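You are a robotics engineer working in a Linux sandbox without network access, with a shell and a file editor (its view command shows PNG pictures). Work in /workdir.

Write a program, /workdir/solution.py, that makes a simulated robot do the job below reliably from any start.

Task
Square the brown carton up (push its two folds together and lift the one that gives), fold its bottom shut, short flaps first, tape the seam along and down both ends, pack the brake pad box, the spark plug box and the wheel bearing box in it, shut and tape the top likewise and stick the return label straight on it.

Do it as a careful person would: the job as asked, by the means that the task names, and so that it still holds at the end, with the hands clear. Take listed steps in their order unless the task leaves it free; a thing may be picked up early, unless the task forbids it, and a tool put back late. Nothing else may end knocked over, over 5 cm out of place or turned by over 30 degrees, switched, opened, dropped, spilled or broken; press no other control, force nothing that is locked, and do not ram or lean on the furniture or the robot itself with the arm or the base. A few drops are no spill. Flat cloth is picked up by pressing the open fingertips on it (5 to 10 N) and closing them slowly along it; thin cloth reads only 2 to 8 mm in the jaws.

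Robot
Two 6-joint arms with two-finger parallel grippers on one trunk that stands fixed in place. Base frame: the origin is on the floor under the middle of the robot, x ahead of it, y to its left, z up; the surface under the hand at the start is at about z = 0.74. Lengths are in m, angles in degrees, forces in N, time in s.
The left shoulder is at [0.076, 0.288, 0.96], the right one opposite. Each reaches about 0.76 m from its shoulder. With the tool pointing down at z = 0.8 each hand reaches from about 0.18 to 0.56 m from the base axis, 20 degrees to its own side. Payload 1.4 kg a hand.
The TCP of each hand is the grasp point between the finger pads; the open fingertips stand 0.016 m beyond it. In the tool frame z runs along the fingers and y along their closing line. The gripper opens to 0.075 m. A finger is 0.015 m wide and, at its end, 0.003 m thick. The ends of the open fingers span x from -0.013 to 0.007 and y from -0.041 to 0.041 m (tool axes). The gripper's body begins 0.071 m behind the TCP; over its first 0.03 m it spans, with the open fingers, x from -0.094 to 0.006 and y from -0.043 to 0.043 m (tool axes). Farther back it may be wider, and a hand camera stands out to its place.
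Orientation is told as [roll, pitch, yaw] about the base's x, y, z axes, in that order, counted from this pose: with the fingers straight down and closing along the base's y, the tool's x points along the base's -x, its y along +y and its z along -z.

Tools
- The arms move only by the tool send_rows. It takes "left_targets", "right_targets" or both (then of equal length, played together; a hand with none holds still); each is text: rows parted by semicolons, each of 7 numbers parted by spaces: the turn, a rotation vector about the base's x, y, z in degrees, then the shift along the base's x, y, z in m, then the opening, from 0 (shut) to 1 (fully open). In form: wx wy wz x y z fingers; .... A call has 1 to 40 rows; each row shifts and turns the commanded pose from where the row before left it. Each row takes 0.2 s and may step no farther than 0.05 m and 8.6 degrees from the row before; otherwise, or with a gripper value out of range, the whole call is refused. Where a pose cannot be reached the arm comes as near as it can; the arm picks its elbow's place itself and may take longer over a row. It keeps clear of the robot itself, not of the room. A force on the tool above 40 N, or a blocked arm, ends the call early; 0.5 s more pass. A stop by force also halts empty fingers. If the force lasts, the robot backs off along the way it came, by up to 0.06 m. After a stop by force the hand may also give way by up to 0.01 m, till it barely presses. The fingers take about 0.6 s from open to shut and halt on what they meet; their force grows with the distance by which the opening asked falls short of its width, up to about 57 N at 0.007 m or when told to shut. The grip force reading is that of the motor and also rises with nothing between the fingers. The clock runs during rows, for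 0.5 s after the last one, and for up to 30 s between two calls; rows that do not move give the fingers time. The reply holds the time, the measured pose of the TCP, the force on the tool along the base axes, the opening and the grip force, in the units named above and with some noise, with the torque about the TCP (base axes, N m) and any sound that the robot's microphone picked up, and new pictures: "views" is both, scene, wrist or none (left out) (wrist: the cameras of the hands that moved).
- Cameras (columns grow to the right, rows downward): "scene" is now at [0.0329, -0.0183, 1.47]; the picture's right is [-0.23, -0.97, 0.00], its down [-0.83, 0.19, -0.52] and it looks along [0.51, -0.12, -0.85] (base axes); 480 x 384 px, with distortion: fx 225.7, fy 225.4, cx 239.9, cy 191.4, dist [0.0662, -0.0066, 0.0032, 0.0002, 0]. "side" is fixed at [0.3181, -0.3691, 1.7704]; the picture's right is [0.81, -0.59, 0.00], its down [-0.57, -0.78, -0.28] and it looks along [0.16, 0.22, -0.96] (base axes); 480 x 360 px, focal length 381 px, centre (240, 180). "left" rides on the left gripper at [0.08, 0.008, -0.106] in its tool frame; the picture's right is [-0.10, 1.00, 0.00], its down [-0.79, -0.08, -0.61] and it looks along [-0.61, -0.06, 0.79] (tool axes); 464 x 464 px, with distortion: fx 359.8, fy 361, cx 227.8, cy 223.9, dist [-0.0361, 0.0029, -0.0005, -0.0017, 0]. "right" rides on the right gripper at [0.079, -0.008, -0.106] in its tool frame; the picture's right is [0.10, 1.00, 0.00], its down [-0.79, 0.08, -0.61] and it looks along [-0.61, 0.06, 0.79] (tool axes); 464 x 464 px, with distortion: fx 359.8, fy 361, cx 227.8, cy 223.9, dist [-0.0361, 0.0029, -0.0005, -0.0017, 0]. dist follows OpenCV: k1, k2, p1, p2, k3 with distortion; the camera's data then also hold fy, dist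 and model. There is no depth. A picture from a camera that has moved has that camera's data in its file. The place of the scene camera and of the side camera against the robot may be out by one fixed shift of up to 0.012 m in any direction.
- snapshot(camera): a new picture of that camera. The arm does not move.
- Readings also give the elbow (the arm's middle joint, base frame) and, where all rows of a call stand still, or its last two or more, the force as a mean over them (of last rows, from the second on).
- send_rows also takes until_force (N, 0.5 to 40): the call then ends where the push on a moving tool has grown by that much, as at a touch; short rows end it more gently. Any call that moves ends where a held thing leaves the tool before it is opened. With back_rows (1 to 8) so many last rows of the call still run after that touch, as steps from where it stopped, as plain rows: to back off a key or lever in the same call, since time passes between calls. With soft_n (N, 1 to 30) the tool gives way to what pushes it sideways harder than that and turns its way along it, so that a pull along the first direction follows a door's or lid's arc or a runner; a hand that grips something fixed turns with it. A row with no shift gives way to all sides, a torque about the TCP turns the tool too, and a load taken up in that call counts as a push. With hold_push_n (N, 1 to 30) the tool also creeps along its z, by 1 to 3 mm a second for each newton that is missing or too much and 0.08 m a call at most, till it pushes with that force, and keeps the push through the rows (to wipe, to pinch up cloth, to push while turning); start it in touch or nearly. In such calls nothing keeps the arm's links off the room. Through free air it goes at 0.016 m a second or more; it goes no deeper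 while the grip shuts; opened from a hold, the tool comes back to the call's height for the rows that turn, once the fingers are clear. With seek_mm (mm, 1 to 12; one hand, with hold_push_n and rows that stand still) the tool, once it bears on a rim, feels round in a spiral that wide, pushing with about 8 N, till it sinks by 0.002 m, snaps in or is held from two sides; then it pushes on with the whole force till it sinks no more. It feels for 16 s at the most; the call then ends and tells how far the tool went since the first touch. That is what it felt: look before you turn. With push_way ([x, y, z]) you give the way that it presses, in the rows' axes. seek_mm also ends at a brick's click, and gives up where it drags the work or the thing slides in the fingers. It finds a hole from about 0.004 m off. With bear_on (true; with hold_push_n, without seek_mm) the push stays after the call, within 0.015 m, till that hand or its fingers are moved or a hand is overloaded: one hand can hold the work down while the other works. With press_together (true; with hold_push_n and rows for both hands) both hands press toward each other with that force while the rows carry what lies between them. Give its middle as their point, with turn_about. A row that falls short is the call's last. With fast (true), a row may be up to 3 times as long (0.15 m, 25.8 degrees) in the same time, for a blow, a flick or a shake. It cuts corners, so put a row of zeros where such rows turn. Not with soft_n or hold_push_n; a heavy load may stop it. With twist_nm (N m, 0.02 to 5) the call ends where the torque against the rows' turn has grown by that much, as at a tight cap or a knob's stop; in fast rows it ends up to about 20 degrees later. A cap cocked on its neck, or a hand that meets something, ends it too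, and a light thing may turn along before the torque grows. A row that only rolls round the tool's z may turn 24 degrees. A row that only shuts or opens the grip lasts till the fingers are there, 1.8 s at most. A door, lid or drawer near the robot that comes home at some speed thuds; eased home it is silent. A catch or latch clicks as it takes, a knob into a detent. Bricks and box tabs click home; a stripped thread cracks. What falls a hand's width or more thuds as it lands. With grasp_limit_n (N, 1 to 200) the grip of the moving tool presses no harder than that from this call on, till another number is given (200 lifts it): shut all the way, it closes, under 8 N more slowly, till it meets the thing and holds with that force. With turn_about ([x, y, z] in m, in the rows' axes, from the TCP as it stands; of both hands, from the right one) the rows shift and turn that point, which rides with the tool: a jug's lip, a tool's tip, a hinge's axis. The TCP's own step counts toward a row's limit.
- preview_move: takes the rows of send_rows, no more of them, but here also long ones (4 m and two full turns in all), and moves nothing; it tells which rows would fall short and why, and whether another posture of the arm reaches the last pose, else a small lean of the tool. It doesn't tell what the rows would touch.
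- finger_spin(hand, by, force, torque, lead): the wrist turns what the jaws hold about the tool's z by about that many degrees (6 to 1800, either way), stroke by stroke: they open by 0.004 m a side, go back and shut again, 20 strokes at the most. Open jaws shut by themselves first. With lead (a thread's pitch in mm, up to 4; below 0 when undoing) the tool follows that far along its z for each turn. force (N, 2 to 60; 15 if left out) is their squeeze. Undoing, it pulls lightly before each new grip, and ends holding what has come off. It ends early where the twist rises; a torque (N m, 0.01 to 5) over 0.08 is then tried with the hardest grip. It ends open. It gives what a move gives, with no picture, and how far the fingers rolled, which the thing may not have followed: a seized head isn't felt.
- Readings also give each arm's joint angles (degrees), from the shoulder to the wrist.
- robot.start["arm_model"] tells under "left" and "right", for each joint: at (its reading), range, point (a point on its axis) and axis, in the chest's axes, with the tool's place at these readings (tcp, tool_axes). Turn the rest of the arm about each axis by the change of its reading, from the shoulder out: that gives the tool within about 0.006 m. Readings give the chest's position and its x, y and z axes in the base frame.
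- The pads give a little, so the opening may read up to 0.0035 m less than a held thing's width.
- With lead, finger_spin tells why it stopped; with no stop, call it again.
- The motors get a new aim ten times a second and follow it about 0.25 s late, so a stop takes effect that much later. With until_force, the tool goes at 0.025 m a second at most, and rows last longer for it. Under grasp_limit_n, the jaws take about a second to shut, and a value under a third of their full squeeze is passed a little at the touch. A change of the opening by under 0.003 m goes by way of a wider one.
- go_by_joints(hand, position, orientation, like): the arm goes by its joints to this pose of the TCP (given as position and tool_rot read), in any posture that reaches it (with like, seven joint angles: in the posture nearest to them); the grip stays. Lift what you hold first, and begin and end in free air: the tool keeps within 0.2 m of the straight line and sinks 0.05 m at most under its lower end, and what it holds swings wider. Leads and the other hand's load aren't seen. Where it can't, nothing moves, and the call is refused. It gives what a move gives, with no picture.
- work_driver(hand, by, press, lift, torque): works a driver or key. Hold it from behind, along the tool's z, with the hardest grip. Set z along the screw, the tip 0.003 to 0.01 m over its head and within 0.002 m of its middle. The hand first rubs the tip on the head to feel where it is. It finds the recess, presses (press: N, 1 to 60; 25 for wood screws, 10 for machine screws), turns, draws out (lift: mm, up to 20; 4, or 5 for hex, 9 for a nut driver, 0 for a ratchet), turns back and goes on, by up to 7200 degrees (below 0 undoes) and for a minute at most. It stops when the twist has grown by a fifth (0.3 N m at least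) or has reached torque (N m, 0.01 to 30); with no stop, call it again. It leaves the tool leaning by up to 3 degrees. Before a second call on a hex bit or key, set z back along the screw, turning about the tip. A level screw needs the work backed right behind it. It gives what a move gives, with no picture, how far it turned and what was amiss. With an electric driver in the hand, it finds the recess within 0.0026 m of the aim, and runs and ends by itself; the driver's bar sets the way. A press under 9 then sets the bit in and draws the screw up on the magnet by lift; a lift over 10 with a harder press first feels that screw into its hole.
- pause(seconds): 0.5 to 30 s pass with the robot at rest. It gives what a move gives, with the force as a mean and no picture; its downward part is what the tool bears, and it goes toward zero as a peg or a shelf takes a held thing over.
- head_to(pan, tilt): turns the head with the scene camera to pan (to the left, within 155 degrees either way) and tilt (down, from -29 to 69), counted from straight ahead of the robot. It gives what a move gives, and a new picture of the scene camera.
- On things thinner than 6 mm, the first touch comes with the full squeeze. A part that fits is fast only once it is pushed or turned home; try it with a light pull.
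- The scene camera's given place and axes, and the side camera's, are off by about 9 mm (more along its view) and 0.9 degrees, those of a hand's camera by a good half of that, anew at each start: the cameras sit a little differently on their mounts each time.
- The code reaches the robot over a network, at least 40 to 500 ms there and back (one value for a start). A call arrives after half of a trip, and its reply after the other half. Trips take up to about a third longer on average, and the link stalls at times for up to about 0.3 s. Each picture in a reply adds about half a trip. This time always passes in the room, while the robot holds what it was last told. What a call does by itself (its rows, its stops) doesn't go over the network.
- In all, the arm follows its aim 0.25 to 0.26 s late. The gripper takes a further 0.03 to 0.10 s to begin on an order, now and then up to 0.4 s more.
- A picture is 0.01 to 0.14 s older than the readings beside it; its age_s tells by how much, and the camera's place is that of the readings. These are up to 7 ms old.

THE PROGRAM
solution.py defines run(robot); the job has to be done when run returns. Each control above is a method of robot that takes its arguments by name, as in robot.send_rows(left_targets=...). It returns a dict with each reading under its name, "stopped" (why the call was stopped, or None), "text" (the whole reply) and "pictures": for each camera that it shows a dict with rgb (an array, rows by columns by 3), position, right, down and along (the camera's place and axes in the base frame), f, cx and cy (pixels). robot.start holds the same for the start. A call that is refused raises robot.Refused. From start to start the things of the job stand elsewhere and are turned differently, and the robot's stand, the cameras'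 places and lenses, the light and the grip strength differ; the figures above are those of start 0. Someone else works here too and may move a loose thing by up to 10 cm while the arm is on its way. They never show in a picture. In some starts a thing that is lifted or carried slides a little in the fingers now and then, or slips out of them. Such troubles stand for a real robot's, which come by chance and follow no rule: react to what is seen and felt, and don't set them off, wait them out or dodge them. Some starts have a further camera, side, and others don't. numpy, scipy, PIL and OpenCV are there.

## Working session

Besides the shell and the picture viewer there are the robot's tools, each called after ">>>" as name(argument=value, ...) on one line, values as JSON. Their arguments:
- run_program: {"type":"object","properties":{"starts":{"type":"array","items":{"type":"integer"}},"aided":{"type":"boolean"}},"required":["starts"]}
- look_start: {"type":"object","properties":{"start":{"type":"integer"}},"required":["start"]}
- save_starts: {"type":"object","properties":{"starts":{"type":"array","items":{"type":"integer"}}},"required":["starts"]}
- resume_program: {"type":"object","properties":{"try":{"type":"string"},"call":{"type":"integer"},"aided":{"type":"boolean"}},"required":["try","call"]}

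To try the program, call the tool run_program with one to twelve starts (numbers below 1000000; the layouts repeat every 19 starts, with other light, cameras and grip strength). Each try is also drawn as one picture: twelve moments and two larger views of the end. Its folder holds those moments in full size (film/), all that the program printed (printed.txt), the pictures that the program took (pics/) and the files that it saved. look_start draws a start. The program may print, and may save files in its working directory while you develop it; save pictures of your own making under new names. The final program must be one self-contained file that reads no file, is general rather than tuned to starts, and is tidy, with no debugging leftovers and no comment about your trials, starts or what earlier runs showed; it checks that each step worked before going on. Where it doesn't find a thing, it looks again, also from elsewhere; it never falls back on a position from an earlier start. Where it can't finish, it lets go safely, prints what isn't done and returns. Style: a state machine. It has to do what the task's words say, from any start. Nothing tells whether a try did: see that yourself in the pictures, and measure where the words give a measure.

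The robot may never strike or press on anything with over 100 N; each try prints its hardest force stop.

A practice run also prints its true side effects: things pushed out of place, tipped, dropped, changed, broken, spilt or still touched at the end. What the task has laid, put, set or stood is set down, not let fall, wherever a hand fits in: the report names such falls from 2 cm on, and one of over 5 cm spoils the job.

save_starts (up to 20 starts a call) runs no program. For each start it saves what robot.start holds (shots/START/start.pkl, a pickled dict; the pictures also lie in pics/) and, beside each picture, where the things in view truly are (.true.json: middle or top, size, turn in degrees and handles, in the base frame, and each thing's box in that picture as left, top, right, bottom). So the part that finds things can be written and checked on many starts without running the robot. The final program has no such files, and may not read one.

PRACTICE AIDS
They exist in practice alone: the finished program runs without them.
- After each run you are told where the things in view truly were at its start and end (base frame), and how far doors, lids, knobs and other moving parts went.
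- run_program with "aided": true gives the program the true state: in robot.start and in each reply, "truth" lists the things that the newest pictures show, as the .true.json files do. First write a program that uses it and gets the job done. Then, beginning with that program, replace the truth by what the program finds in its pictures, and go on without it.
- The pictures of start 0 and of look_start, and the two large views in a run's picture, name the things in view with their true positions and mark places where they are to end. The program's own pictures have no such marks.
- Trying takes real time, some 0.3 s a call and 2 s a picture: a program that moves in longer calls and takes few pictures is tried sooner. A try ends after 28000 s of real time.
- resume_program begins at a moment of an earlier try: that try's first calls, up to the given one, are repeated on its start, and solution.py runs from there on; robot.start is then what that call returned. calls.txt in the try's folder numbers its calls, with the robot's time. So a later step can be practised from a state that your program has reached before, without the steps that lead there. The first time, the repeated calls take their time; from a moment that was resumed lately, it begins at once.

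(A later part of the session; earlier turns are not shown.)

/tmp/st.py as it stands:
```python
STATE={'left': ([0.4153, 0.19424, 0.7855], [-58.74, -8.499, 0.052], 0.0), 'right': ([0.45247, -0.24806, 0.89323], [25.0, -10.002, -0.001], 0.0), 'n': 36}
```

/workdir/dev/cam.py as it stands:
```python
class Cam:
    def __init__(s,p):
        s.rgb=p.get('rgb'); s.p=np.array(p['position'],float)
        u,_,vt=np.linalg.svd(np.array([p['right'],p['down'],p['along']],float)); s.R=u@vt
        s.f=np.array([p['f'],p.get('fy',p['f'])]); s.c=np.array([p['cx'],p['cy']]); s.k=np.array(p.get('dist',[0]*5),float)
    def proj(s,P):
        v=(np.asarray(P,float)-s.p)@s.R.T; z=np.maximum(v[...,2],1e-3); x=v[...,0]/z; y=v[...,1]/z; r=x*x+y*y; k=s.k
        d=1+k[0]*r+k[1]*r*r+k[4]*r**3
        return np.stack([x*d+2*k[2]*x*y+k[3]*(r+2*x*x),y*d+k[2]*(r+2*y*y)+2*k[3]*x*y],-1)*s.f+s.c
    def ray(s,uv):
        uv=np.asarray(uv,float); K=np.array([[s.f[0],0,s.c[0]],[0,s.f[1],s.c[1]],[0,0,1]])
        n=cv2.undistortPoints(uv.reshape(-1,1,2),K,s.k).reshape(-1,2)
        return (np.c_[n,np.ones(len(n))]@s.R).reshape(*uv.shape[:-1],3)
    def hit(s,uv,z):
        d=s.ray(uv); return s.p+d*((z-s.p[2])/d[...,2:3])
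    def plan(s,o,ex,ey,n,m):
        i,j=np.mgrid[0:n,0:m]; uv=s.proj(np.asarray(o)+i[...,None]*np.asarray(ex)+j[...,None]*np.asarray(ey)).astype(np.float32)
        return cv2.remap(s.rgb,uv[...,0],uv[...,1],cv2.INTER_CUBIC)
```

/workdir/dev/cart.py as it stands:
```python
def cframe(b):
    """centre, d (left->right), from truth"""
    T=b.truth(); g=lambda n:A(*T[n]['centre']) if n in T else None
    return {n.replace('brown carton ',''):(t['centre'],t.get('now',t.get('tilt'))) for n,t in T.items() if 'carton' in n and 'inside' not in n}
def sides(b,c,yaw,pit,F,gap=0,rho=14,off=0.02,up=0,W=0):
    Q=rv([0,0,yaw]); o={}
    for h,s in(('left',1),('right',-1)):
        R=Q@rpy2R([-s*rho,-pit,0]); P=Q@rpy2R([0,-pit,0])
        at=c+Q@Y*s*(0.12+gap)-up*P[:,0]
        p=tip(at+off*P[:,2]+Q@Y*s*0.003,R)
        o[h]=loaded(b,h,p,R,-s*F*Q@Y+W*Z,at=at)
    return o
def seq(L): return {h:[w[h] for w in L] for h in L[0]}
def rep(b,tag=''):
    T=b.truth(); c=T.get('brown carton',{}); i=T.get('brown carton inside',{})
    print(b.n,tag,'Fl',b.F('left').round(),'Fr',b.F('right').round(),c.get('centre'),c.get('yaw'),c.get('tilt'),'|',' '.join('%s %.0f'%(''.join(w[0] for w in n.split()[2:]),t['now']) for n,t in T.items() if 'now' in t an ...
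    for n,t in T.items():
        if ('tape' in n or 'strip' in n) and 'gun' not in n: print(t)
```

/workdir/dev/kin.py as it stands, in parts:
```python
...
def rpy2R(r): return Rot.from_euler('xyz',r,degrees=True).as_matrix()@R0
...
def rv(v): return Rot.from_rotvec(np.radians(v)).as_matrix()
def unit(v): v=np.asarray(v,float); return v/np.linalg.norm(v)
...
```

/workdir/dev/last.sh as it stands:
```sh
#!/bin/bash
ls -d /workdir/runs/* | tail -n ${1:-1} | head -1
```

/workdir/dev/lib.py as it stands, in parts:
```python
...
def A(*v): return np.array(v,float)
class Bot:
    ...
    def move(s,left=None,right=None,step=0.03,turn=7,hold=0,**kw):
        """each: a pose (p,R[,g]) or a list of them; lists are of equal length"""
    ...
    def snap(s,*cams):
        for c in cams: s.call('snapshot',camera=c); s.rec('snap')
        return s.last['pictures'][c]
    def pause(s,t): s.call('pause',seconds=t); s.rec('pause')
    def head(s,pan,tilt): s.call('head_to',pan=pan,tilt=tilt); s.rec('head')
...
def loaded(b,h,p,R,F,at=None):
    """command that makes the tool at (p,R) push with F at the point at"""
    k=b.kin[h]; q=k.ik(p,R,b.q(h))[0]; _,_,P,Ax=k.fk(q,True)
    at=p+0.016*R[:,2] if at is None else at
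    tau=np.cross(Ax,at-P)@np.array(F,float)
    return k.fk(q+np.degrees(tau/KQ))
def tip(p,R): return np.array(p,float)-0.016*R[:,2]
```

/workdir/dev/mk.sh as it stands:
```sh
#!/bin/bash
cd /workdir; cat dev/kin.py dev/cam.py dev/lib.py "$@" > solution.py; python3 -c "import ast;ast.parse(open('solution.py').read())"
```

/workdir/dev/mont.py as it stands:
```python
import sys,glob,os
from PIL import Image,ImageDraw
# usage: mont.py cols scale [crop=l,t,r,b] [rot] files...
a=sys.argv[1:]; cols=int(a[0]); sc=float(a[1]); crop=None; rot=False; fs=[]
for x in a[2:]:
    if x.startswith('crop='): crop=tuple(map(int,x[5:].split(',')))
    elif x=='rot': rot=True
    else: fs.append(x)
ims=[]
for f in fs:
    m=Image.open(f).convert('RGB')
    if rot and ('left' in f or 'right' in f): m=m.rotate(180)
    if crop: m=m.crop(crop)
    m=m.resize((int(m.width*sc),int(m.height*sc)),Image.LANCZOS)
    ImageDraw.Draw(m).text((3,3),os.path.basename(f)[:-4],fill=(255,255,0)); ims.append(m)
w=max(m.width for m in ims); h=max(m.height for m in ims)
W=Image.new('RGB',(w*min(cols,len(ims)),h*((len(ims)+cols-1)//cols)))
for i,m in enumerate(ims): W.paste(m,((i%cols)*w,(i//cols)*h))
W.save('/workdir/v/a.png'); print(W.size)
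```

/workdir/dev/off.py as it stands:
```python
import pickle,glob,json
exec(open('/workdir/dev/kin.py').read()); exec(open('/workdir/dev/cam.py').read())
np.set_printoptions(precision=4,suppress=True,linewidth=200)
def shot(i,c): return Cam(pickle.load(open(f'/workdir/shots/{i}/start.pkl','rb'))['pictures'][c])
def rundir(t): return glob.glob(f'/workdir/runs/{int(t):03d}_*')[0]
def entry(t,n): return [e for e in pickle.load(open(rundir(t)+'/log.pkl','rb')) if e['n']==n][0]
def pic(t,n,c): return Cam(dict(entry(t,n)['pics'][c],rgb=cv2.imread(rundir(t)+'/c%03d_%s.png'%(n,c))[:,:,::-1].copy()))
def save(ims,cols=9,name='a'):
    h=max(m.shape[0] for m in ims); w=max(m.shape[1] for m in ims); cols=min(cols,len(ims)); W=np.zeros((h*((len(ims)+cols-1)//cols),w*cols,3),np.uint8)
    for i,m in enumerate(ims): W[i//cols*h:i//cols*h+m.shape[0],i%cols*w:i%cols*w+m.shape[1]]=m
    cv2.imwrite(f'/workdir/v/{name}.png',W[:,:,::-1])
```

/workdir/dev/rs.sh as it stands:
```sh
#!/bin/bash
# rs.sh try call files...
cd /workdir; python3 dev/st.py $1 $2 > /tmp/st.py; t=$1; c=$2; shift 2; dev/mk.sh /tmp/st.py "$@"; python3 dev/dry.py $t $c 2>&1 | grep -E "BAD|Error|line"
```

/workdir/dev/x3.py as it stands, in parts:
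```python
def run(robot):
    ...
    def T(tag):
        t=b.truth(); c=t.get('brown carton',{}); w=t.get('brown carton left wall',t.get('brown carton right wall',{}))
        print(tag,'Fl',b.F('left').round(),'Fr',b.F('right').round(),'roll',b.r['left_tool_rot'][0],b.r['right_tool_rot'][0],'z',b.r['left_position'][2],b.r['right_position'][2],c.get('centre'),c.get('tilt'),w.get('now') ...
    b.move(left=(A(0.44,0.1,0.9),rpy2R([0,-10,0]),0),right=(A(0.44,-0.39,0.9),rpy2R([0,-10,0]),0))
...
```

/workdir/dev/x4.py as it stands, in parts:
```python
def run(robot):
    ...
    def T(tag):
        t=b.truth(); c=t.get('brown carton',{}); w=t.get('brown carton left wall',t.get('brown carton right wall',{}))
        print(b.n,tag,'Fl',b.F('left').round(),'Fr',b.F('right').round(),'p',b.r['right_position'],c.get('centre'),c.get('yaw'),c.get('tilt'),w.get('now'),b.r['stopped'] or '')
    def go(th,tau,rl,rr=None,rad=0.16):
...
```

View /workdir/v/a.png

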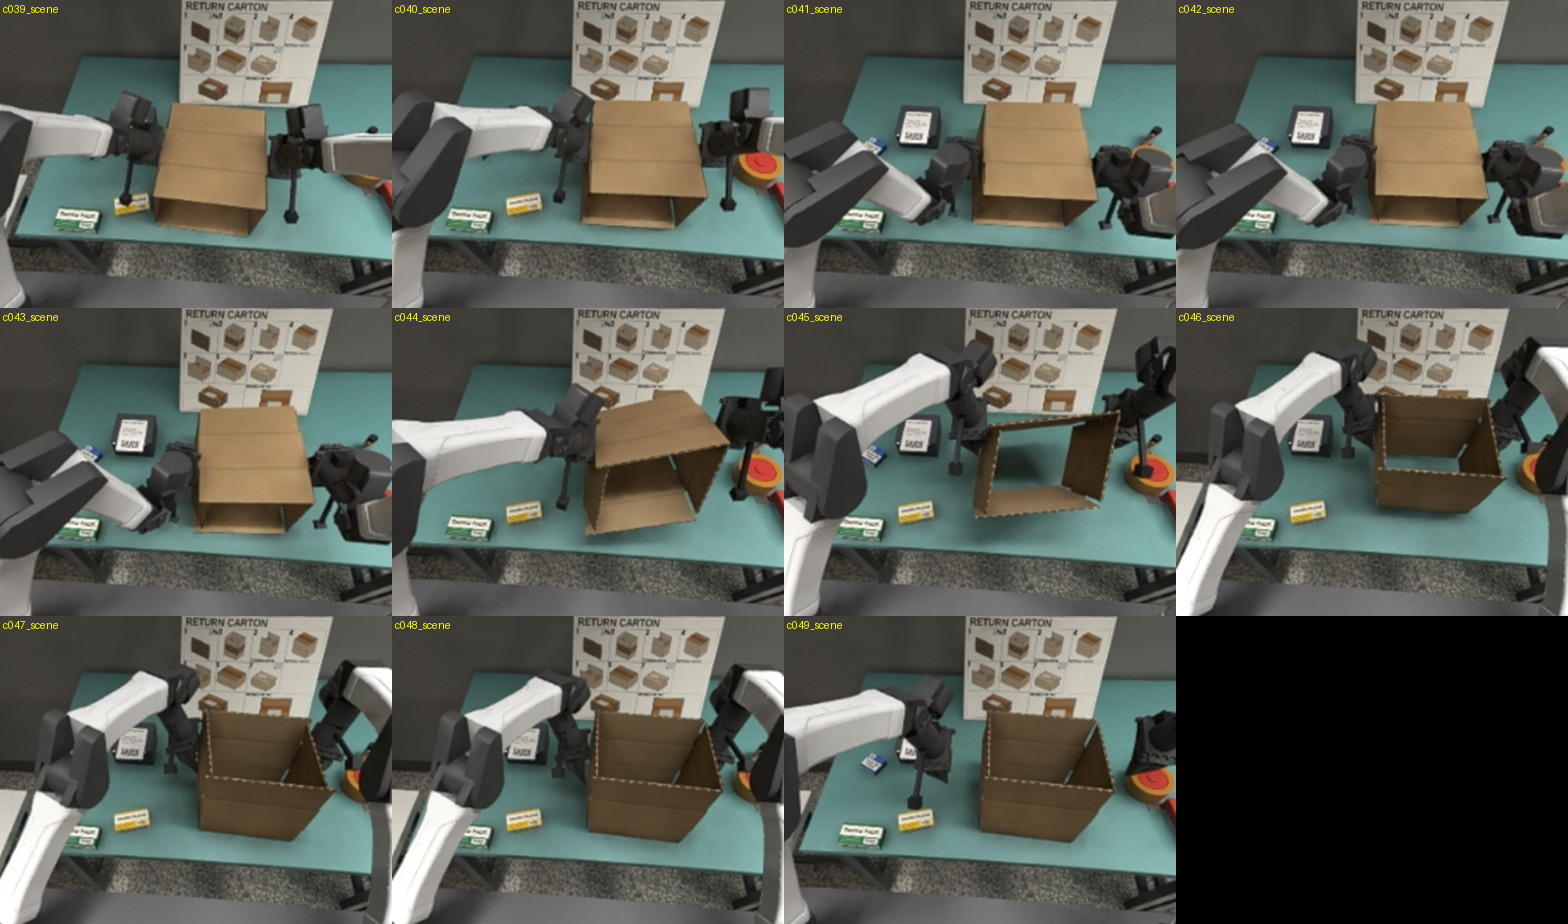

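```bash
cd /workdir
cat > dev/x8.py <<'E'
def run(robot):
    b=Bot(robot,STATE); b.show=lambda h:None
    c=A(0.428,-0.126,0.923); Q=rv([0,0,-4]); 
    def w(th,r=0.068,gap=0,tilt=35,F=0):
        t=math.radians(th); o={}
        for h,s in(('left',1),('right',-1)):
            R=Q@rpy2R([0,-tilt,-90*s]); e=Q@Y*s; n=e*math.cos(t)+Z*math.sin(t)
            p=tip(c+e*(0.121-r*math.sin(t))+Z*r*math.cos(t)+n*(0.004+gap),R)
            o[h]=loaded(b,h,p,R,-F*n)
        return o
    b.move(**w(0,0.068,0.04,45)); b.move(**w(0,0.068,0.01,45),views='scene'); rep(b,'ready')
    for th in (30,60,90): b.move(**seq([w(th-15,F=1,tilt=45),w(th,F=1,tilt=45)]),step=0.012,views='scene'); rep(b,th)
    b.move(**w(90,gap=0.07,tilt=45),views='scene',step=0.012); rep(b,'free')
    b.pause(20); b.snap('scene'); rep(b,'20 s')
    b.move(**w(70,tilt=40))
    for th in (90,110,130,140): b.move(**w(th,F=2,tilt=35),step=0.012,views='scene'); rep(b,th)
    b.move(**seq([w(110),w(90,gap=0.05)]),views='scene',step=0.012); rep(b,'free')
    b.pause(20); b.snap('scene'); rep(b,'20 s')
E
dev/rs.sh 019 49 dev/gun.py dev/cart.py dev/x8.py
```

```text
(no output)
```

>>> resume_program(try="019_start14", call=49, aided=true)

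```text
start 14: the program ran to its end; ended at 172 s after 16 calls; force stops 0; side effects: none; picture: runs/020_start14/film.png
truly, at the start (base frame, m): brown carton middle [0.46, -0.06, 0.742], turned -90.0 degrees; brake pad box middle [0.321, 0.267, 0.757], turned -93.0 degrees; brown carton inside top [0.415, -0.06, 0.828], turned -90.0 degrees; spark plug box middle [0.365, 0.119, 0.753], turned -65.0 degrees; wheel bearing box middle [0.545, 0.323, 0.752], turned 61.0 degrees; return label middle [0.585, 0.19, 0.815], turned -90.0 degrees; brown carton front bottom flap middle [0.366, -0.06, 0.742], turned to 0.0 degrees (shut 90.0, open 0.0); brown carton left bottom flap middle [0.37, -0.025, 0.749], turned to 0.0 degrees (shut 90.0, open 0.0); brown carton back bottom flap middle [0.366, -0.23, 0.752], turned to 0.0 degrees (shut 90.0, open 0.0); brown carton left wall middle [0.46, -0.025, 0.749], turned to 2.0 degrees (shut 90.0, open 0.0); brown carton back wall middle [0.46, -0.23, 0.752], turned to 178.0 degrees (shut 90.0, open 0.0); brown carton left top flap middle [0.55, -0.025, 0.749], turned to 0.0 degrees (shut 90.0, open 0.0); brown carton front top flap middle [0.554, -0.06, 0.742], turned to 0.0 degrees (shut 90.0, open 0.0); label feeder middle [0.611, 0.19, 0.777], turned -90.0 degrees; brown carton back top flap middle [0.554, -0.23, 0.752], turned to 0.0 degrees (shut 90.0, open 0.0)
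truly, at the end (base frame, m): brown carton middle [0.352, -0.087, 0.876], turned -96.0 degrees; brake pad box middle [0.313, 0.295, 0.757], turned -92.0 degrees; brown carton inside top [0.438, -0.097, 0.921], turned -96.0 degrees; spark plug box middle [0.365, 0.164, 0.753], turned -75.0 degrees; wheel bearing box middle [0.545, 0.323, 0.752], turned 61.0 degrees; return label middle [0.585, 0.19, 0.815], turned -90.0 degrees; brown carton right bottom flap middle [0.43, -0.179, 0.933], turned to 77.3 degrees (shut 90.0, open 0.0); brown carton left bottom flap middle [0.447, -0.013, 0.949], turned to 53.1 degrees (shut 90.0, open 0.0); brown carton front bottom flap middle [0.351, -0.087, 0.97], turned to -1.4 degrees (shut 90.0, open 0.0); brown carton back bottom flap middle [0.524, -0.111, 0.97], turned to 0.0 degrees (shut 90.0, open 0.0); brown carton right wall middle [0.424, -0.22, 0.876], turned to 88.3 degrees (shut 90.0, open 0.0); brown carton left wall middle [0.451, 0.022, 0.876], turned to 88.3 degrees (shut 90.0, open 0.0); brown carton back wall middle [0.524, -0.111, 0.876], turned to 91.7 degrees (shut 90.0, open 0.0); brown carton right top flap middle [0.424, -0.22, 0.787], turned to 0.2 degrees (shut 90.0, open 0.0); brown carton front top flap middle [0.351, -0.087, 0.783], turned to -0.2 degrees (shut 90.0, open 0.0); brown carton left top flap middle [0.452, 0.022, 0.787], turned to -0.5 degrees (shut 90.0, open 0.0)
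truly, parts that move: brown carton front bottom flap turns from 90 (shut) to 0 (open) degrees: 0 at the start, -4.5 to 0.7 on the way, -1.4 at the end; brown carton left bottom flap turns from 90 (shut) to 0 (open) degrees: 0 at the start, 0 to 103.2 on the way, 53.1 at the end; brown carton back bottom flap turns from 90 (shut) to 0 (open) degrees: 0 at the start, 0 to 0 on the way, 0 at the end; brown carton left wall turns from 90 (shut) to 0 (open) degrees: 2 at the start, 2 to 98.3 on the way, 88.3 at the end; brown carton back wall turns from 90 (shut) to 0 (open) degrees: 178 at the start, 81.8 to 178 on the way, 91.7 at the end; brown carton left top flap turns from 90 (shut) to 0 (open) degrees: 0 at the start, -0.5 to 1.2 on the way, -0.5 at the end; brown carton front top flap turns from 90 (shut) to 0 (open) degrees: 0 at the start, -1 to 1.5 on the way, -0.2 at the end; brown carton back top flap turns from 90 (shut) to 0 (open) degrees: 0 at the start, -2.3 to 1.1 on the way, 1.1 at the end
51 ready Fl [-2.  2. -0.] Fr [ 2. -1.  0.] [0.342, -0.128, 0.876] -94.0 90 | lbf 8 rw 95 lw 95  
52 30 Fl [-3.  5.  0.] Fr [ 1. -5.  3.] [0.344, -0.12, 0.876] -94.0 90 | rbf 18 lbf 24 rw 92 lw 92  
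53 60 Fl [-1.  3.  2.] Fr [ 1. -4.  6.] [0.345, -0.12, 0.876] -94.0 90 | rbf 50 lbf 46 rw 92 lw 92  
54 90 Fl [-1.  2.  4.] Fr [ 1. -3.  5.] [0.346, -0.12, 0.876] -94.0 90 | rbf 85 lbf 74 rw 92 lw 92  
55 free Fl [-4.  2. -2.] Fr [-1.  0. -2.] [0.348, -0.114, 0.876] -94.0 90 | rbf 43 lbf 36 rw 90 lw 90  
57 20 s Fl [-2.  2. -1.] Fr [-1. -0.  0.] [0.348, -0.114, 0.876] -94.0 90 | rbf 43 lbf 36 rw 90 lw 90  
59 90 Fl [-3. -0.  3.] Fr [-1.  0.  4.] [0.347, -0.112, 0.876] -94.0 90 | rbf 80 lbf 62 rw 90 lw 90  
60 110 Fl [-0. -4.  4.] Fr [-0.  2.  5.] [0.348, -0.108, 0.876] -94.0 90 | rbf 103 lbf 73 rw 88 lw 88  
61 130 Fl [-0. -4.  3.] Fr [0. 2. 4.] [0.349, -0.09, 0.876] -95.0 90 | rbf 135 rw 88 lbf 94 lw 88  
62 140 Fl [ 0. -7.  2.] Fr [-0.  5.  6.] [0.35, -0.087, 0.876] -96.0 90 | rbf 143 rw 88 lbf 103 lw 88  
63 free Fl [-3.  2. -1.] Fr [ 0. -1. -1.] [0.352, -0.087, 0.876] -96.0 90 | rbf 77 lbf 53 rw 88 lw 88  
65 20 s Fl [-2.  2. -1.] Fr [ 1.  0. -0.] [0.352, -0.087, 0.876] -96.0 90 | rbf 77 lbf 53 rw 88 lw 88
```

```bash
cd /workdir; python3 dev/mont.py 4 1.4 crop=110,70,390,290 $(dev/last.sh)/c0*scene.png
```

```text
(1568, 924)
```

View /workdir/v/a.png

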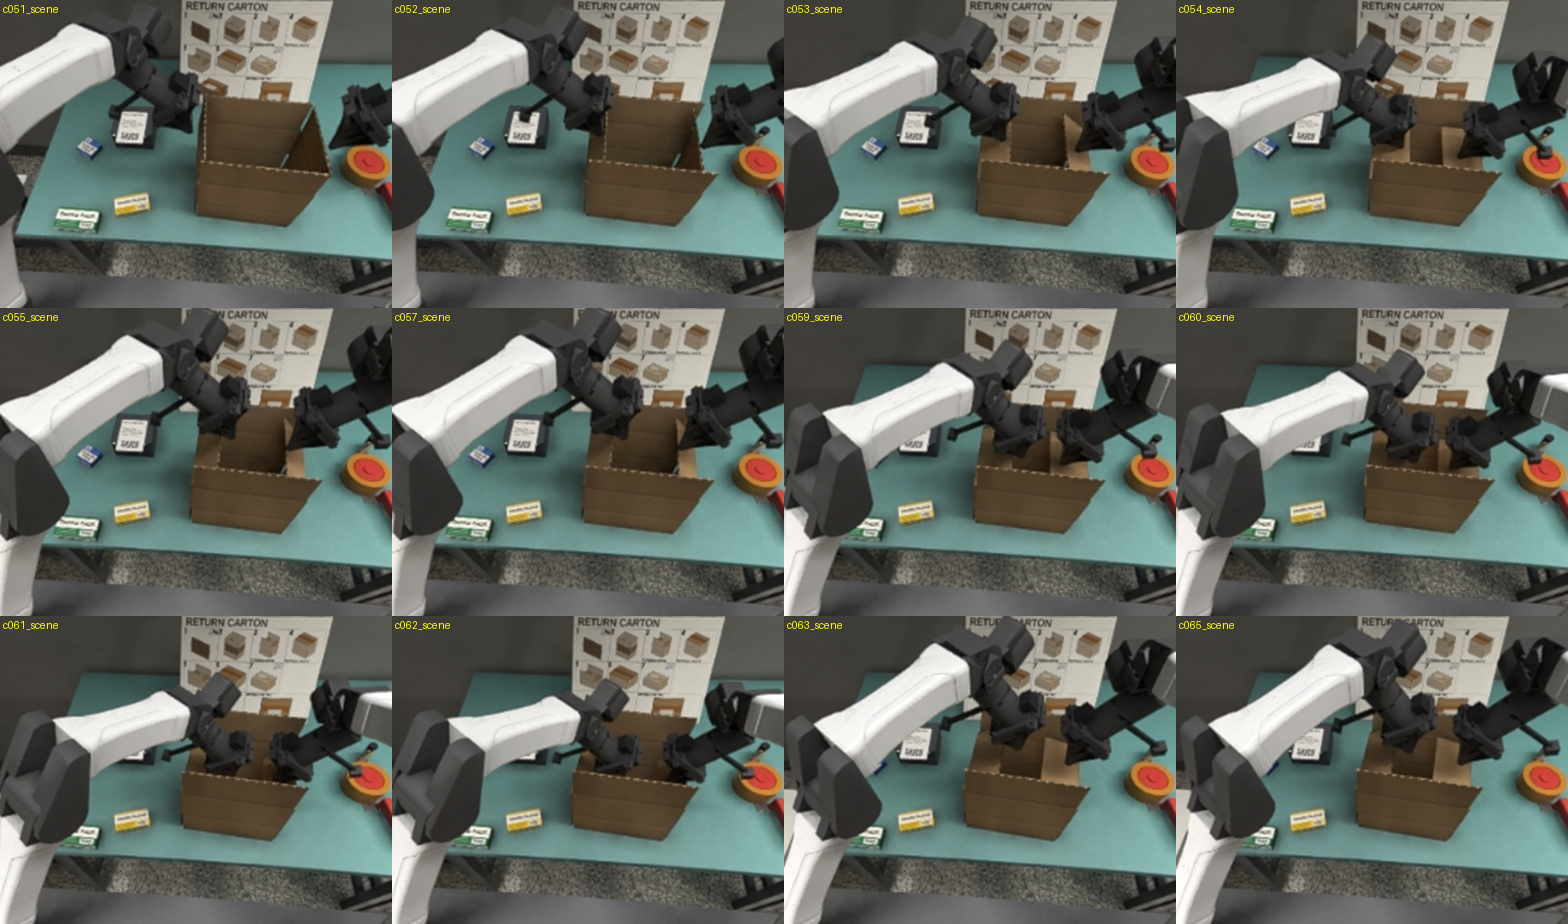

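```bash
cd /workdir
cat > /tmp/t.py <<'E'
exec(open('/workdir/dev/off.py').read())
ims=[]
for i in range(19):
    c=shot(i,'side'); m=c.plan([0.95,0.55,0.75],[-0.004,0,0],[0,-0.004,0],220,340).copy()
    P=lambda x,y:(int((0.55-y)/0.004),int((0.95-x)/0.004))
    for x,y in[(0.4,-0.15)]: cv2.circle(m,P(x,y),int(0.15/0.004),(255,255,0),1)
    cv2.putText(m,str(i),(3,14),0,0.5,(255,255,0),1); ims.append(m)
save(ims,5)
E
python3 /tmp/t.py
```

```text
(no output)
```

View /workdir/v/a.png

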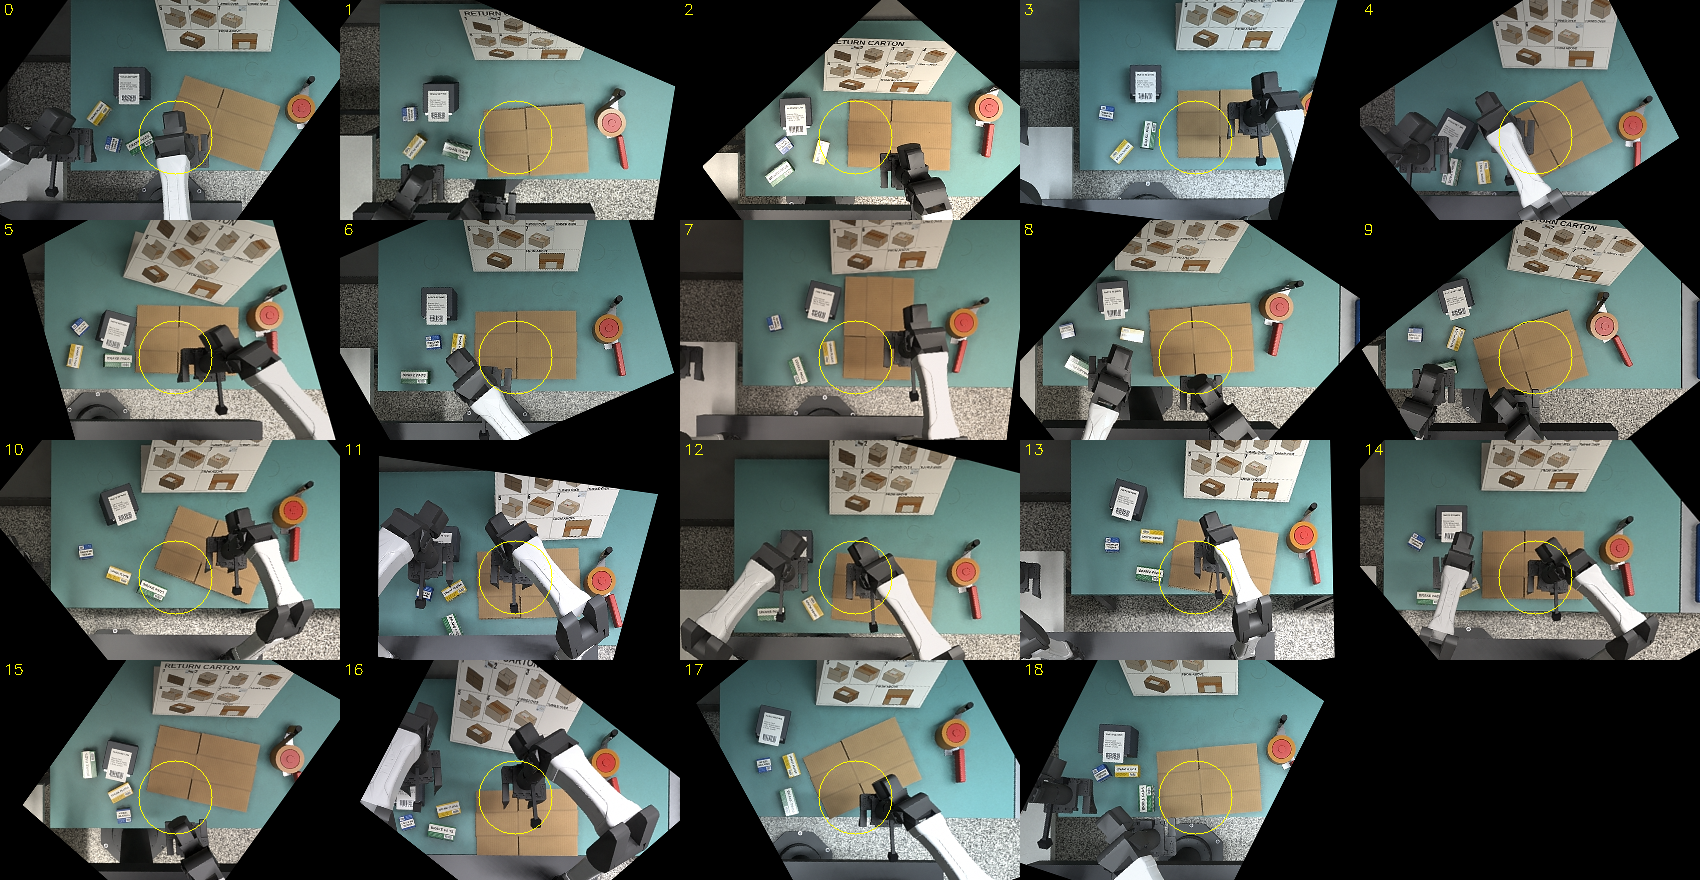

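```bash
cd /workdir; cat > dev/x9.py <<'E'
def run(robot):
    b=Bot(robot,STATE); b.show=lambda h:None
    c=A(0.438,-0.099,0.927); Q=rv([0,0,-7])
    def w(th,r=0.068,gap=0,F=0):
        t=math.radians(th); o={}
        for h,s in(('left',1),('right',-1)):
            R=Q@(rpy2R([0,-68,-90]) if s>0 else rpy2R([0,-42,25])); e=Q@X*s; n=e*math.cos(t)+Z*math.sin(t)
            p=tip(c+Q@Y*(0.09 if s>0 else 0.04)+e*(0.086-r*math.sin(t))+Z*r*math.cos(t)+n*(0.004+gap+0.008*(s>0)),R)
            o[h]=loaded(b,h,p,R,-F*n)
        return o
    R=rpy2R([0,-68,-90])
    b.move(left=[(A(0.45,0.1,1.03),rpy2R([0,-55,-80])),(A(0.53,0.09,1.0),R)],right=[(A(0.40,-0.27,1.04),rpy2R([0,-45,70])),(A(0.29,-0.24,1.02),rpy2R([0,-40,40]))])
    b.move(**w(0,gap=0.02),views='scene'); rep(b,'ready')
    for th in (20,40,60,80,95): b.move(**seq([w(th-10,F=1+th/25),w(th,F=1+th/25)]),step=0.012,views='scene'); rep(b,th)
    b.move(**seq([w(70),w(40,gap=0.03)]),views='scene',step=0.012); rep(b,'free')
E
dev/rs.sh 020 65 dev/gun.py dev/cart.py dev/x9.py
```

```text
(no output)
```

>>> resume_program(try="020_start14", call=65, aided=true)

```text
start 14: the program ran to its end; ended at 188 s after 8 calls; force stops 0; side effects: rt carton back bottom is still touched; picture: runs/021_start14/film.png
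truly, at the start (base frame, m): brown carton middle [0.46, -0.06, 0.742], turned -90.0 degrees; brake pad box middle [0.321, 0.267, 0.757], turned -93.0 degrees; brown carton inside top [0.415, -0.06, 0.828], turned -90.0 degrees; spark plug box middle [0.365, 0.119, 0.753], turned -65.0 degrees; wheel bearing box middle [0.545, 0.323, 0.752], turned 61.0 degrees; return label middle [0.585, 0.19, 0.815], turned -90.0 degrees; brown carton front bottom flap middle [0.366, -0.06, 0.742], turned to 0.0 degrees (shut 90.0, open 0.0); brown carton left bottom flap middle [0.37, -0.025, 0.749], turned to 0.0 degrees (shut 90.0, open 0.0); brown carton back bottom flap middle [0.366, -0.23, 0.752], turned to 0.0 degrees (shut 90.0, open 0.0); brown carton left wall middle [0.46, -0.025, 0.749], turned to 2.0 degrees (shut 90.0, open 0.0); brown carton back wall middle [0.46, -0.23, 0.752], turned to 178.0 degrees (shut 90.0, open 0.0); brown carton left top flap middle [0.55, -0.025, 0.749], turned to 0.0 degrees (shut 90.0, open 0.0); brown carton front top flap middle [0.554, -0.06, 0.742], turned to 0.0 degrees (shut 90.0, open 0.0); label feeder middle [0.611, 0.19, 0.777], turned -90.0 degrees; brown carton back top flap middle [0.554, -0.23, 0.752], turned to 0.0 degrees (shut 90.0, open 0.0)
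truly, at the end (base frame, m): brown carton middle [0.426, -0.024, 0.876], turned -72.0 degrees; brake pad box middle [0.313, 0.295, 0.757], turned -92.0 degrees; brown carton inside top [0.508, 0.003, 0.921], turned -72.0 degrees; spark plug box middle [0.365, 0.164, 0.753], turned -75.0 degrees; wheel bearing box middle [0.545, 0.323, 0.752], turned 61.0 degrees; return label middle [0.585, 0.19, 0.815], turned -90.0 degrees; brown carton front bottom flap middle [0.426, -0.024, 0.97], turned to 0.7 degrees (shut 90.0, open 0.0); brown carton back bottom flap middle [0.594, 0.023, 0.97], turned to -0.7 degrees (shut 90.0, open 0.0); brown carton right bottom flap middle [0.536, -0.076, 0.933], turned to 76.8 degrees (shut 90.0, open 0.0); brown carton left bottom flap middle [0.481, 0.082, 0.949], turned to 53.0 degrees (shut 90.0, open 0.0); brown carton back wall middle [0.593, 0.023, 0.876], turned to 92.4 degrees (shut 90.0, open 0.0); brown carton right wall middle [0.547, -0.117, 0.876], turned to 87.6 degrees (shut 90.0, open 0.0); brown carton left wall middle [0.472, 0.115, 0.876], turned to 87.6 degrees (shut 90.0, open 0.0); brown carton front top flap middle [0.426, -0.024, 0.783], turned to -0.1 degrees (shut 90.0, open 0.0); brown carton back top flap middle [0.592, 0.023, 0.783], turned to 1.4 degrees (shut 90.0, open 0.0); brown carton right top flap middle [0.547, -0.116, 0.787], turned to 0.2 degrees (shut 90.0, open 0.0)
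truly, parts that move: brown carton front bottom flap turns from 90 (shut) to 0 (open) degrees: 0 at the start, -1.4 to 5.8 on the way, 0.7 at the end; brown carton left bottom flap turns from 90 (shut) to 0 (open) degrees: 0 at the start, 0 to 103.2 on the way, 53 at the end; brown carton back bottom flap turns from 90 (shut) to 0 (open) degrees: 0 at the start, -1 to 0 on the way, -0.7 at the end; brown carton left wall turns from 90 (shut) to 0 (open) degrees: 2 at the start, 2 to 94.7 on the way, 87.6 at the end; brown carton back wall turns from 90 (shut) to 0 (open) degrees: 178 at the start, 85.3 to 178 on the way, 92.4 at the end; brown carton left top flap turns from 90 (shut) to 0 (open) degrees: 0 at the start, -0.5 to 0 on the way, -0.5 at the end; brown carton front top flap turns from 90 (shut) to 0 (open) degrees: 0 at the start, -1 to 1.5 on the way, -0.1 at the end; brown carton back top flap turns from 90 (shut) to 0 (open) degrees: 0 at the start, 0 to 1.4 on the way, 1.4 at the end
67 ready Fl [-1.  1.  0.] Fr [-1. -2. -2.] [0.371, -0.012, 0.876] -106.0 90 | lbf 43 rbf 77 lw 88 rw 88  
68 20 Fl [ 4. -0.  1.] Fr [-3. -1. -2.] [0.378, -0.029, 0.876] -97.0 90 | lbf 50 rbf 77 lw 88 rw 88  
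69 40 Fl [ 4. -0.  1.] Fr [-3. -2.  1.] [0.396, -0.044, 0.876] -89.0 90 | lbf 52 lw 88 rbf 77 rw 88  
70 60 Fl [ 4. -1.  2.] Fr [-1. -0.  2.] [0.407, -0.042, 0.876] -76.0 90 | lbf 63 rbf 77 lw 88 rw 88  
71 80 Fl [4. 0. 3.] Fr [-1. -0.  2.] [0.408, -0.032, 0.876] -70.0 90 | fbf 3 lbf 78 rbf 77 lw 88 rw 88  
72 95 Fl [4. 0. 2.] Fr [-1. -1.  4.] [0.412, -0.029, 0.876] -68.0 90 | fbf 6 lbf 87 rbf 77 lw 88 rw 88  
73 free Fl [-4. -0. -0.] Fr [ 0. -0. -1.] [0.426, -0.024, 0.877] -72.0 90 | rbf 77 lbf 53 rw 88 lw 88
```

```bash
cd /workdir; python3 dev/mont.py 4 1.4 crop=110,70,390,290 $(dev/last.sh)/c0*scene.png
```

```text
(1568, 616)
```

View /workdir/v/a.png

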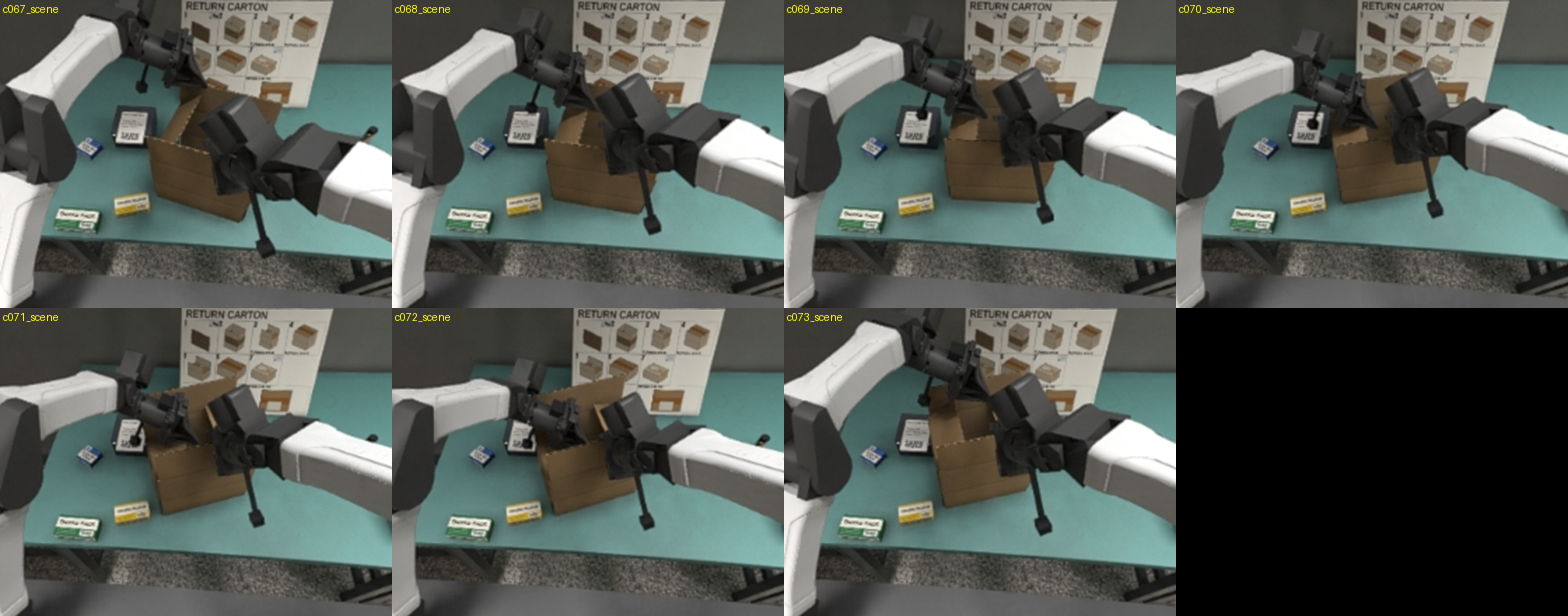

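```bash
cd /workdir; ls runs/004_start3 runs/004_start3/pics runs/002_start3 | head -70; cat runs/004_start3/calls.txt | cut -c1-150 | tail -12
```

```text
runs/002_start3:
calls.txt
film
film.png
pics
printed.txt
solution.py

runs/004_start3:
c001_right.png
c002_right.png
c003_right.png
c004_right.png
c006_left.png
c006_right.png
c006_scene.png
c008_right.png
c008_scene.png
c009_left.png
c010_side.png
calls.txt
film
film.png
log.pkl
pics
printed.txt
solution.py

runs/004_start3/pics:
000_left.json
000_left.png
000_right.json
000_right.png
000_scene.json
000_scene.png
000_side.json
000_side.png
001_right.json
001_right.png
002_right.json
002_right.png
004_right.json
004_right.png
005_right.json
005_right.png
008_left.json
008_left.png
008_right.json
008_right.png
008_scene.json
008_scene.png
010_right.json
010_right.png
010_scene.json
010_scene.png
011_left.json
011_left.png
012_side.json
012_side.png
1 4.2 s send_rows
2 6.7 s send_rows
3 9.2 s send_rows
4 14.1 s send_rows
5 15.8 s send_rows
6 20.6 s send_rows
7 24.8 s send_rows
8 28.8 s send_rows
9 29.0 s snapshot
10 29.2 s snapshot
```

```bash
cd /workdir; cat > dev/x10.py <<'E'
def run(robot):
    b=Bot(robot); b.show=lambda h:None
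    b.move(left=(A(0.35,0.25,1.0),rpy2R([0,-30,0])))
    b.head(-10,35)
    p=A(0.40,-0.1,1.15)
    b.move(right=(p,rpy2R([0,-75,0])@rv([0,0,0]),0),views='scene')
    b.move(right=(p,rpy2R([0,-75,0])@rv([0,0,90]),0),views='scene')
    b.move(right=(p,rpy2R([0,-75,0])@rv([0,0,-90]),1),views='scene')
    b.move(right=(A(0.3,0.0,1.15),rpy2R([0,-75,70])@rv([0,0,0]),1),views='scene')
    b.move(right=(A(0.25,0.0,1.2),rpy2R([0,-75,70])@rv([0,0,90]),0),views='scene')
    b.move(right=(A(0.25,0.0,1.2),rpy2R([0,-75,70])@rv([0,0,-90]),0),views='scene')
    b.move(right=(A(0.25,0.0,1.2),rpy2R([0,-75,70])@rv([0,0,0]),0),views='scene')
E
dev/mk.sh dev/x10.py; python3 dev/dry.py 14
```

```text
1 left [0.35 0.25 1.  ] [ 12. -13. 114.  50.  96.  10.] 
3 right [ 0.4  -0.1   1.15] [ 46. -13. 107.  18. 134.  15.] 
4 right [ 0.4  -0.1   1.15] [ 41. -23. 123.   9. 129. 103.] 
5 right [ 0.4  -0.1   1.15] [ 54.  -8. 111.  11. 141. -71.] 
6 right [ 0.3  -0.    1.15] [ 40. -20. 113.  15.  61.  -8.] 
7 right [ 0.25 -0.    1.2 ] [ 37. -25. 114.  19.  58.  81.] 
8 right [ 0.25 -0.    1.2 ] [ 51. -43. 148.   1.  72. 118.] BAD 21 (25, np.float64(0.113), 147, array([ 51., -43., 148.,   1.,  72., 118.]))
9 right [ 0.25 -0.    1.2 ] [ 49. -24. 103.  27.  70.  -6.] BAD 4 (3, np.float64(0.134), 176, array([ 54., -45., 153.,  -2.,  75., 118.]))
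```

>>> run_program(starts=[14], aided=true)

```text
start 14: the program ran to its end; ended at 30 s after 9 calls; force stops 0; side effects: none; picture: runs/022_start14/film.png
truly, at the start (base frame, m): brown carton middle [0.46, -0.06, 0.742], turned -90.0 degrees; brake pad box middle [0.321, 0.267, 0.757], turned -93.0 degrees; brown carton inside top [0.415, -0.06, 0.828], turned -90.0 degrees; spark plug box middle [0.365, 0.119, 0.753], turned -65.0 degrees; wheel bearing box middle [0.545, 0.323, 0.752], turned 61.0 degrees; return label middle [0.585, 0.19, 0.815], turned -90.0 degrees; brown carton front bottom flap middle [0.366, -0.06, 0.742], turned to 0.0 degrees (shut 90.0, open 0.0); brown carton left bottom flap middle [0.37, -0.025, 0.749], turned to 0.0 degrees (shut 90.0, open 0.0); brown carton back bottom flap middle [0.366, -0.23, 0.752], turned to 0.0 degrees (shut 90.0, open 0.0); brown carton left wall middle [0.46, -0.025, 0.749], turned to 2.0 degrees (shut 90.0, open 0.0); brown carton back wall middle [0.46, -0.23, 0.752], turned to 178.0 degrees (shut 90.0, open 0.0); brown carton left top flap middle [0.55, -0.025, 0.749], turned to 0.0 degrees (shut 90.0, open 0.0); brown carton front top flap middle [0.554, -0.06, 0.742], turned to 0.0 degrees (shut 90.0, open 0.0); label feeder middle [0.611, 0.19, 0.777], turned -90.0 degrees; brown carton back top flap middle [0.554, -0.23, 0.752], turned to 0.0 degrees (shut 90.0, open 0.0)
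truly, at the end (base frame, m): brown carton middle [0.46, -0.06, 0.742], turned -90.0 degrees; brake pad box middle [0.321, 0.267, 0.757], turned -93.0 degrees; brown carton inside top [0.415, -0.06, 0.828], turned -90.0 degrees; spark plug box middle [0.365, 0.119, 0.753], turned -65.0 degrees; wheel bearing box middle [0.545, 0.323, 0.752], turned 61.0 degrees; return label middle [0.585, 0.19, 0.815], turned -90.0 degrees; label feeder middle [0.611, 0.19, 0.777], turned -90.0 degrees; brown carton left bottom flap middle [0.37, -0.025, 0.749], turned to 0.0 degrees (shut 90.0, open 0.0); brown carton left wall middle [0.46, -0.025, 0.749], turned to 2.0 degrees (shut 90.0, open 0.0); brown carton front bottom flap middle [0.366, -0.06, 0.742], turned to 0.0 degrees (shut 90.0, open 0.0); brown carton left top flap middle [0.55, -0.025, 0.749], turned to 0.0 degrees (shut 90.0, open 0.0)
truly, parts that move: brown carton front bottom flap turns from 90 (shut) to 0 (open) degrees: 0 at the start, 0 to 0 on the way, 0 at the end; brown carton left bottom flap turns from 90 (shut) to 0 (open) degrees: 0 at the start, 0 to 0 on the way, 0 at the end; brown carton back bottom flap turns from 90 (shut) to 0 (open) degrees: 0 at the start, 0 to 0 on the way, 0 at the end; brown carton left wall turns from 90 (shut) to 0 (open) degrees: 2 at the start, 2 to 2 on the way, 2 at the end; brown carton back wall turns from 90 (shut) to 0 (open) degrees: 178 at the start, 178 to 178 on the way, 178 at the end; brown carton left top flap turns from 90 (shut) to 0 (open) degrees: 0 at the start, 0 to 0 on the way, 0 at the end; brown carton front top flap turns from 90 (shut) to 0 (open) degrees: 0 at the start, 0 to 0 on the way, 0 at the end; brown carton back top flap turns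 from 90 (shut) to 0 (open) degrees: 0 at the start, 0 to 0 on the way, 0 at the end
```

```bash
cd /workdir; cat > /tmp/t.py <<'E'
exec(open('/workdir/dev/off.py').read())
ims=[]
for n in (3,4,5,6,7):
    c=pic(22,n,'scene'); r=entry(22,n)['r']; p=np.array(r['right_position']); R=rpy2R(r['right_tool_rot'])
    d=np.abs(R.T@unit(p-c.p)); s=0.0008
    if d[1]>d[0]: ey=R[:,0]; o=p-0.2*R[:,0]; tag='x'
    else: ey=R[:,1]; o=p-0.2*R[:,1]-0.04*R[:,0]; tag='y'
    m=c.plan(o-0.3*R[:,2],s*R[:,2],s*ey,440,500).copy(); m=(255*(m/255.)**0.6).astype(np.uint8)
    for k in np.arange(0,0.4,0.05):
        cv2.line(m,(int(k/s),0),(int(k/s),440),(255,255,0) if abs(k-0.2)<1e-6 else (0,110,110),1); cv2.line(m,(0,int(k/s)),(500,int(k/s)),(255,255,0) if abs(k-0.3)<1e-6 else (0,110,110),1)
    cv2.putText(m,'%d %s %s'%(n,tag,d.round(2)),(3,14),0,0.5,(255,255,0),1); ims.append(m)
save(ims,3)
E
python3 /tmp/t.py
```

```text
(no output)
```

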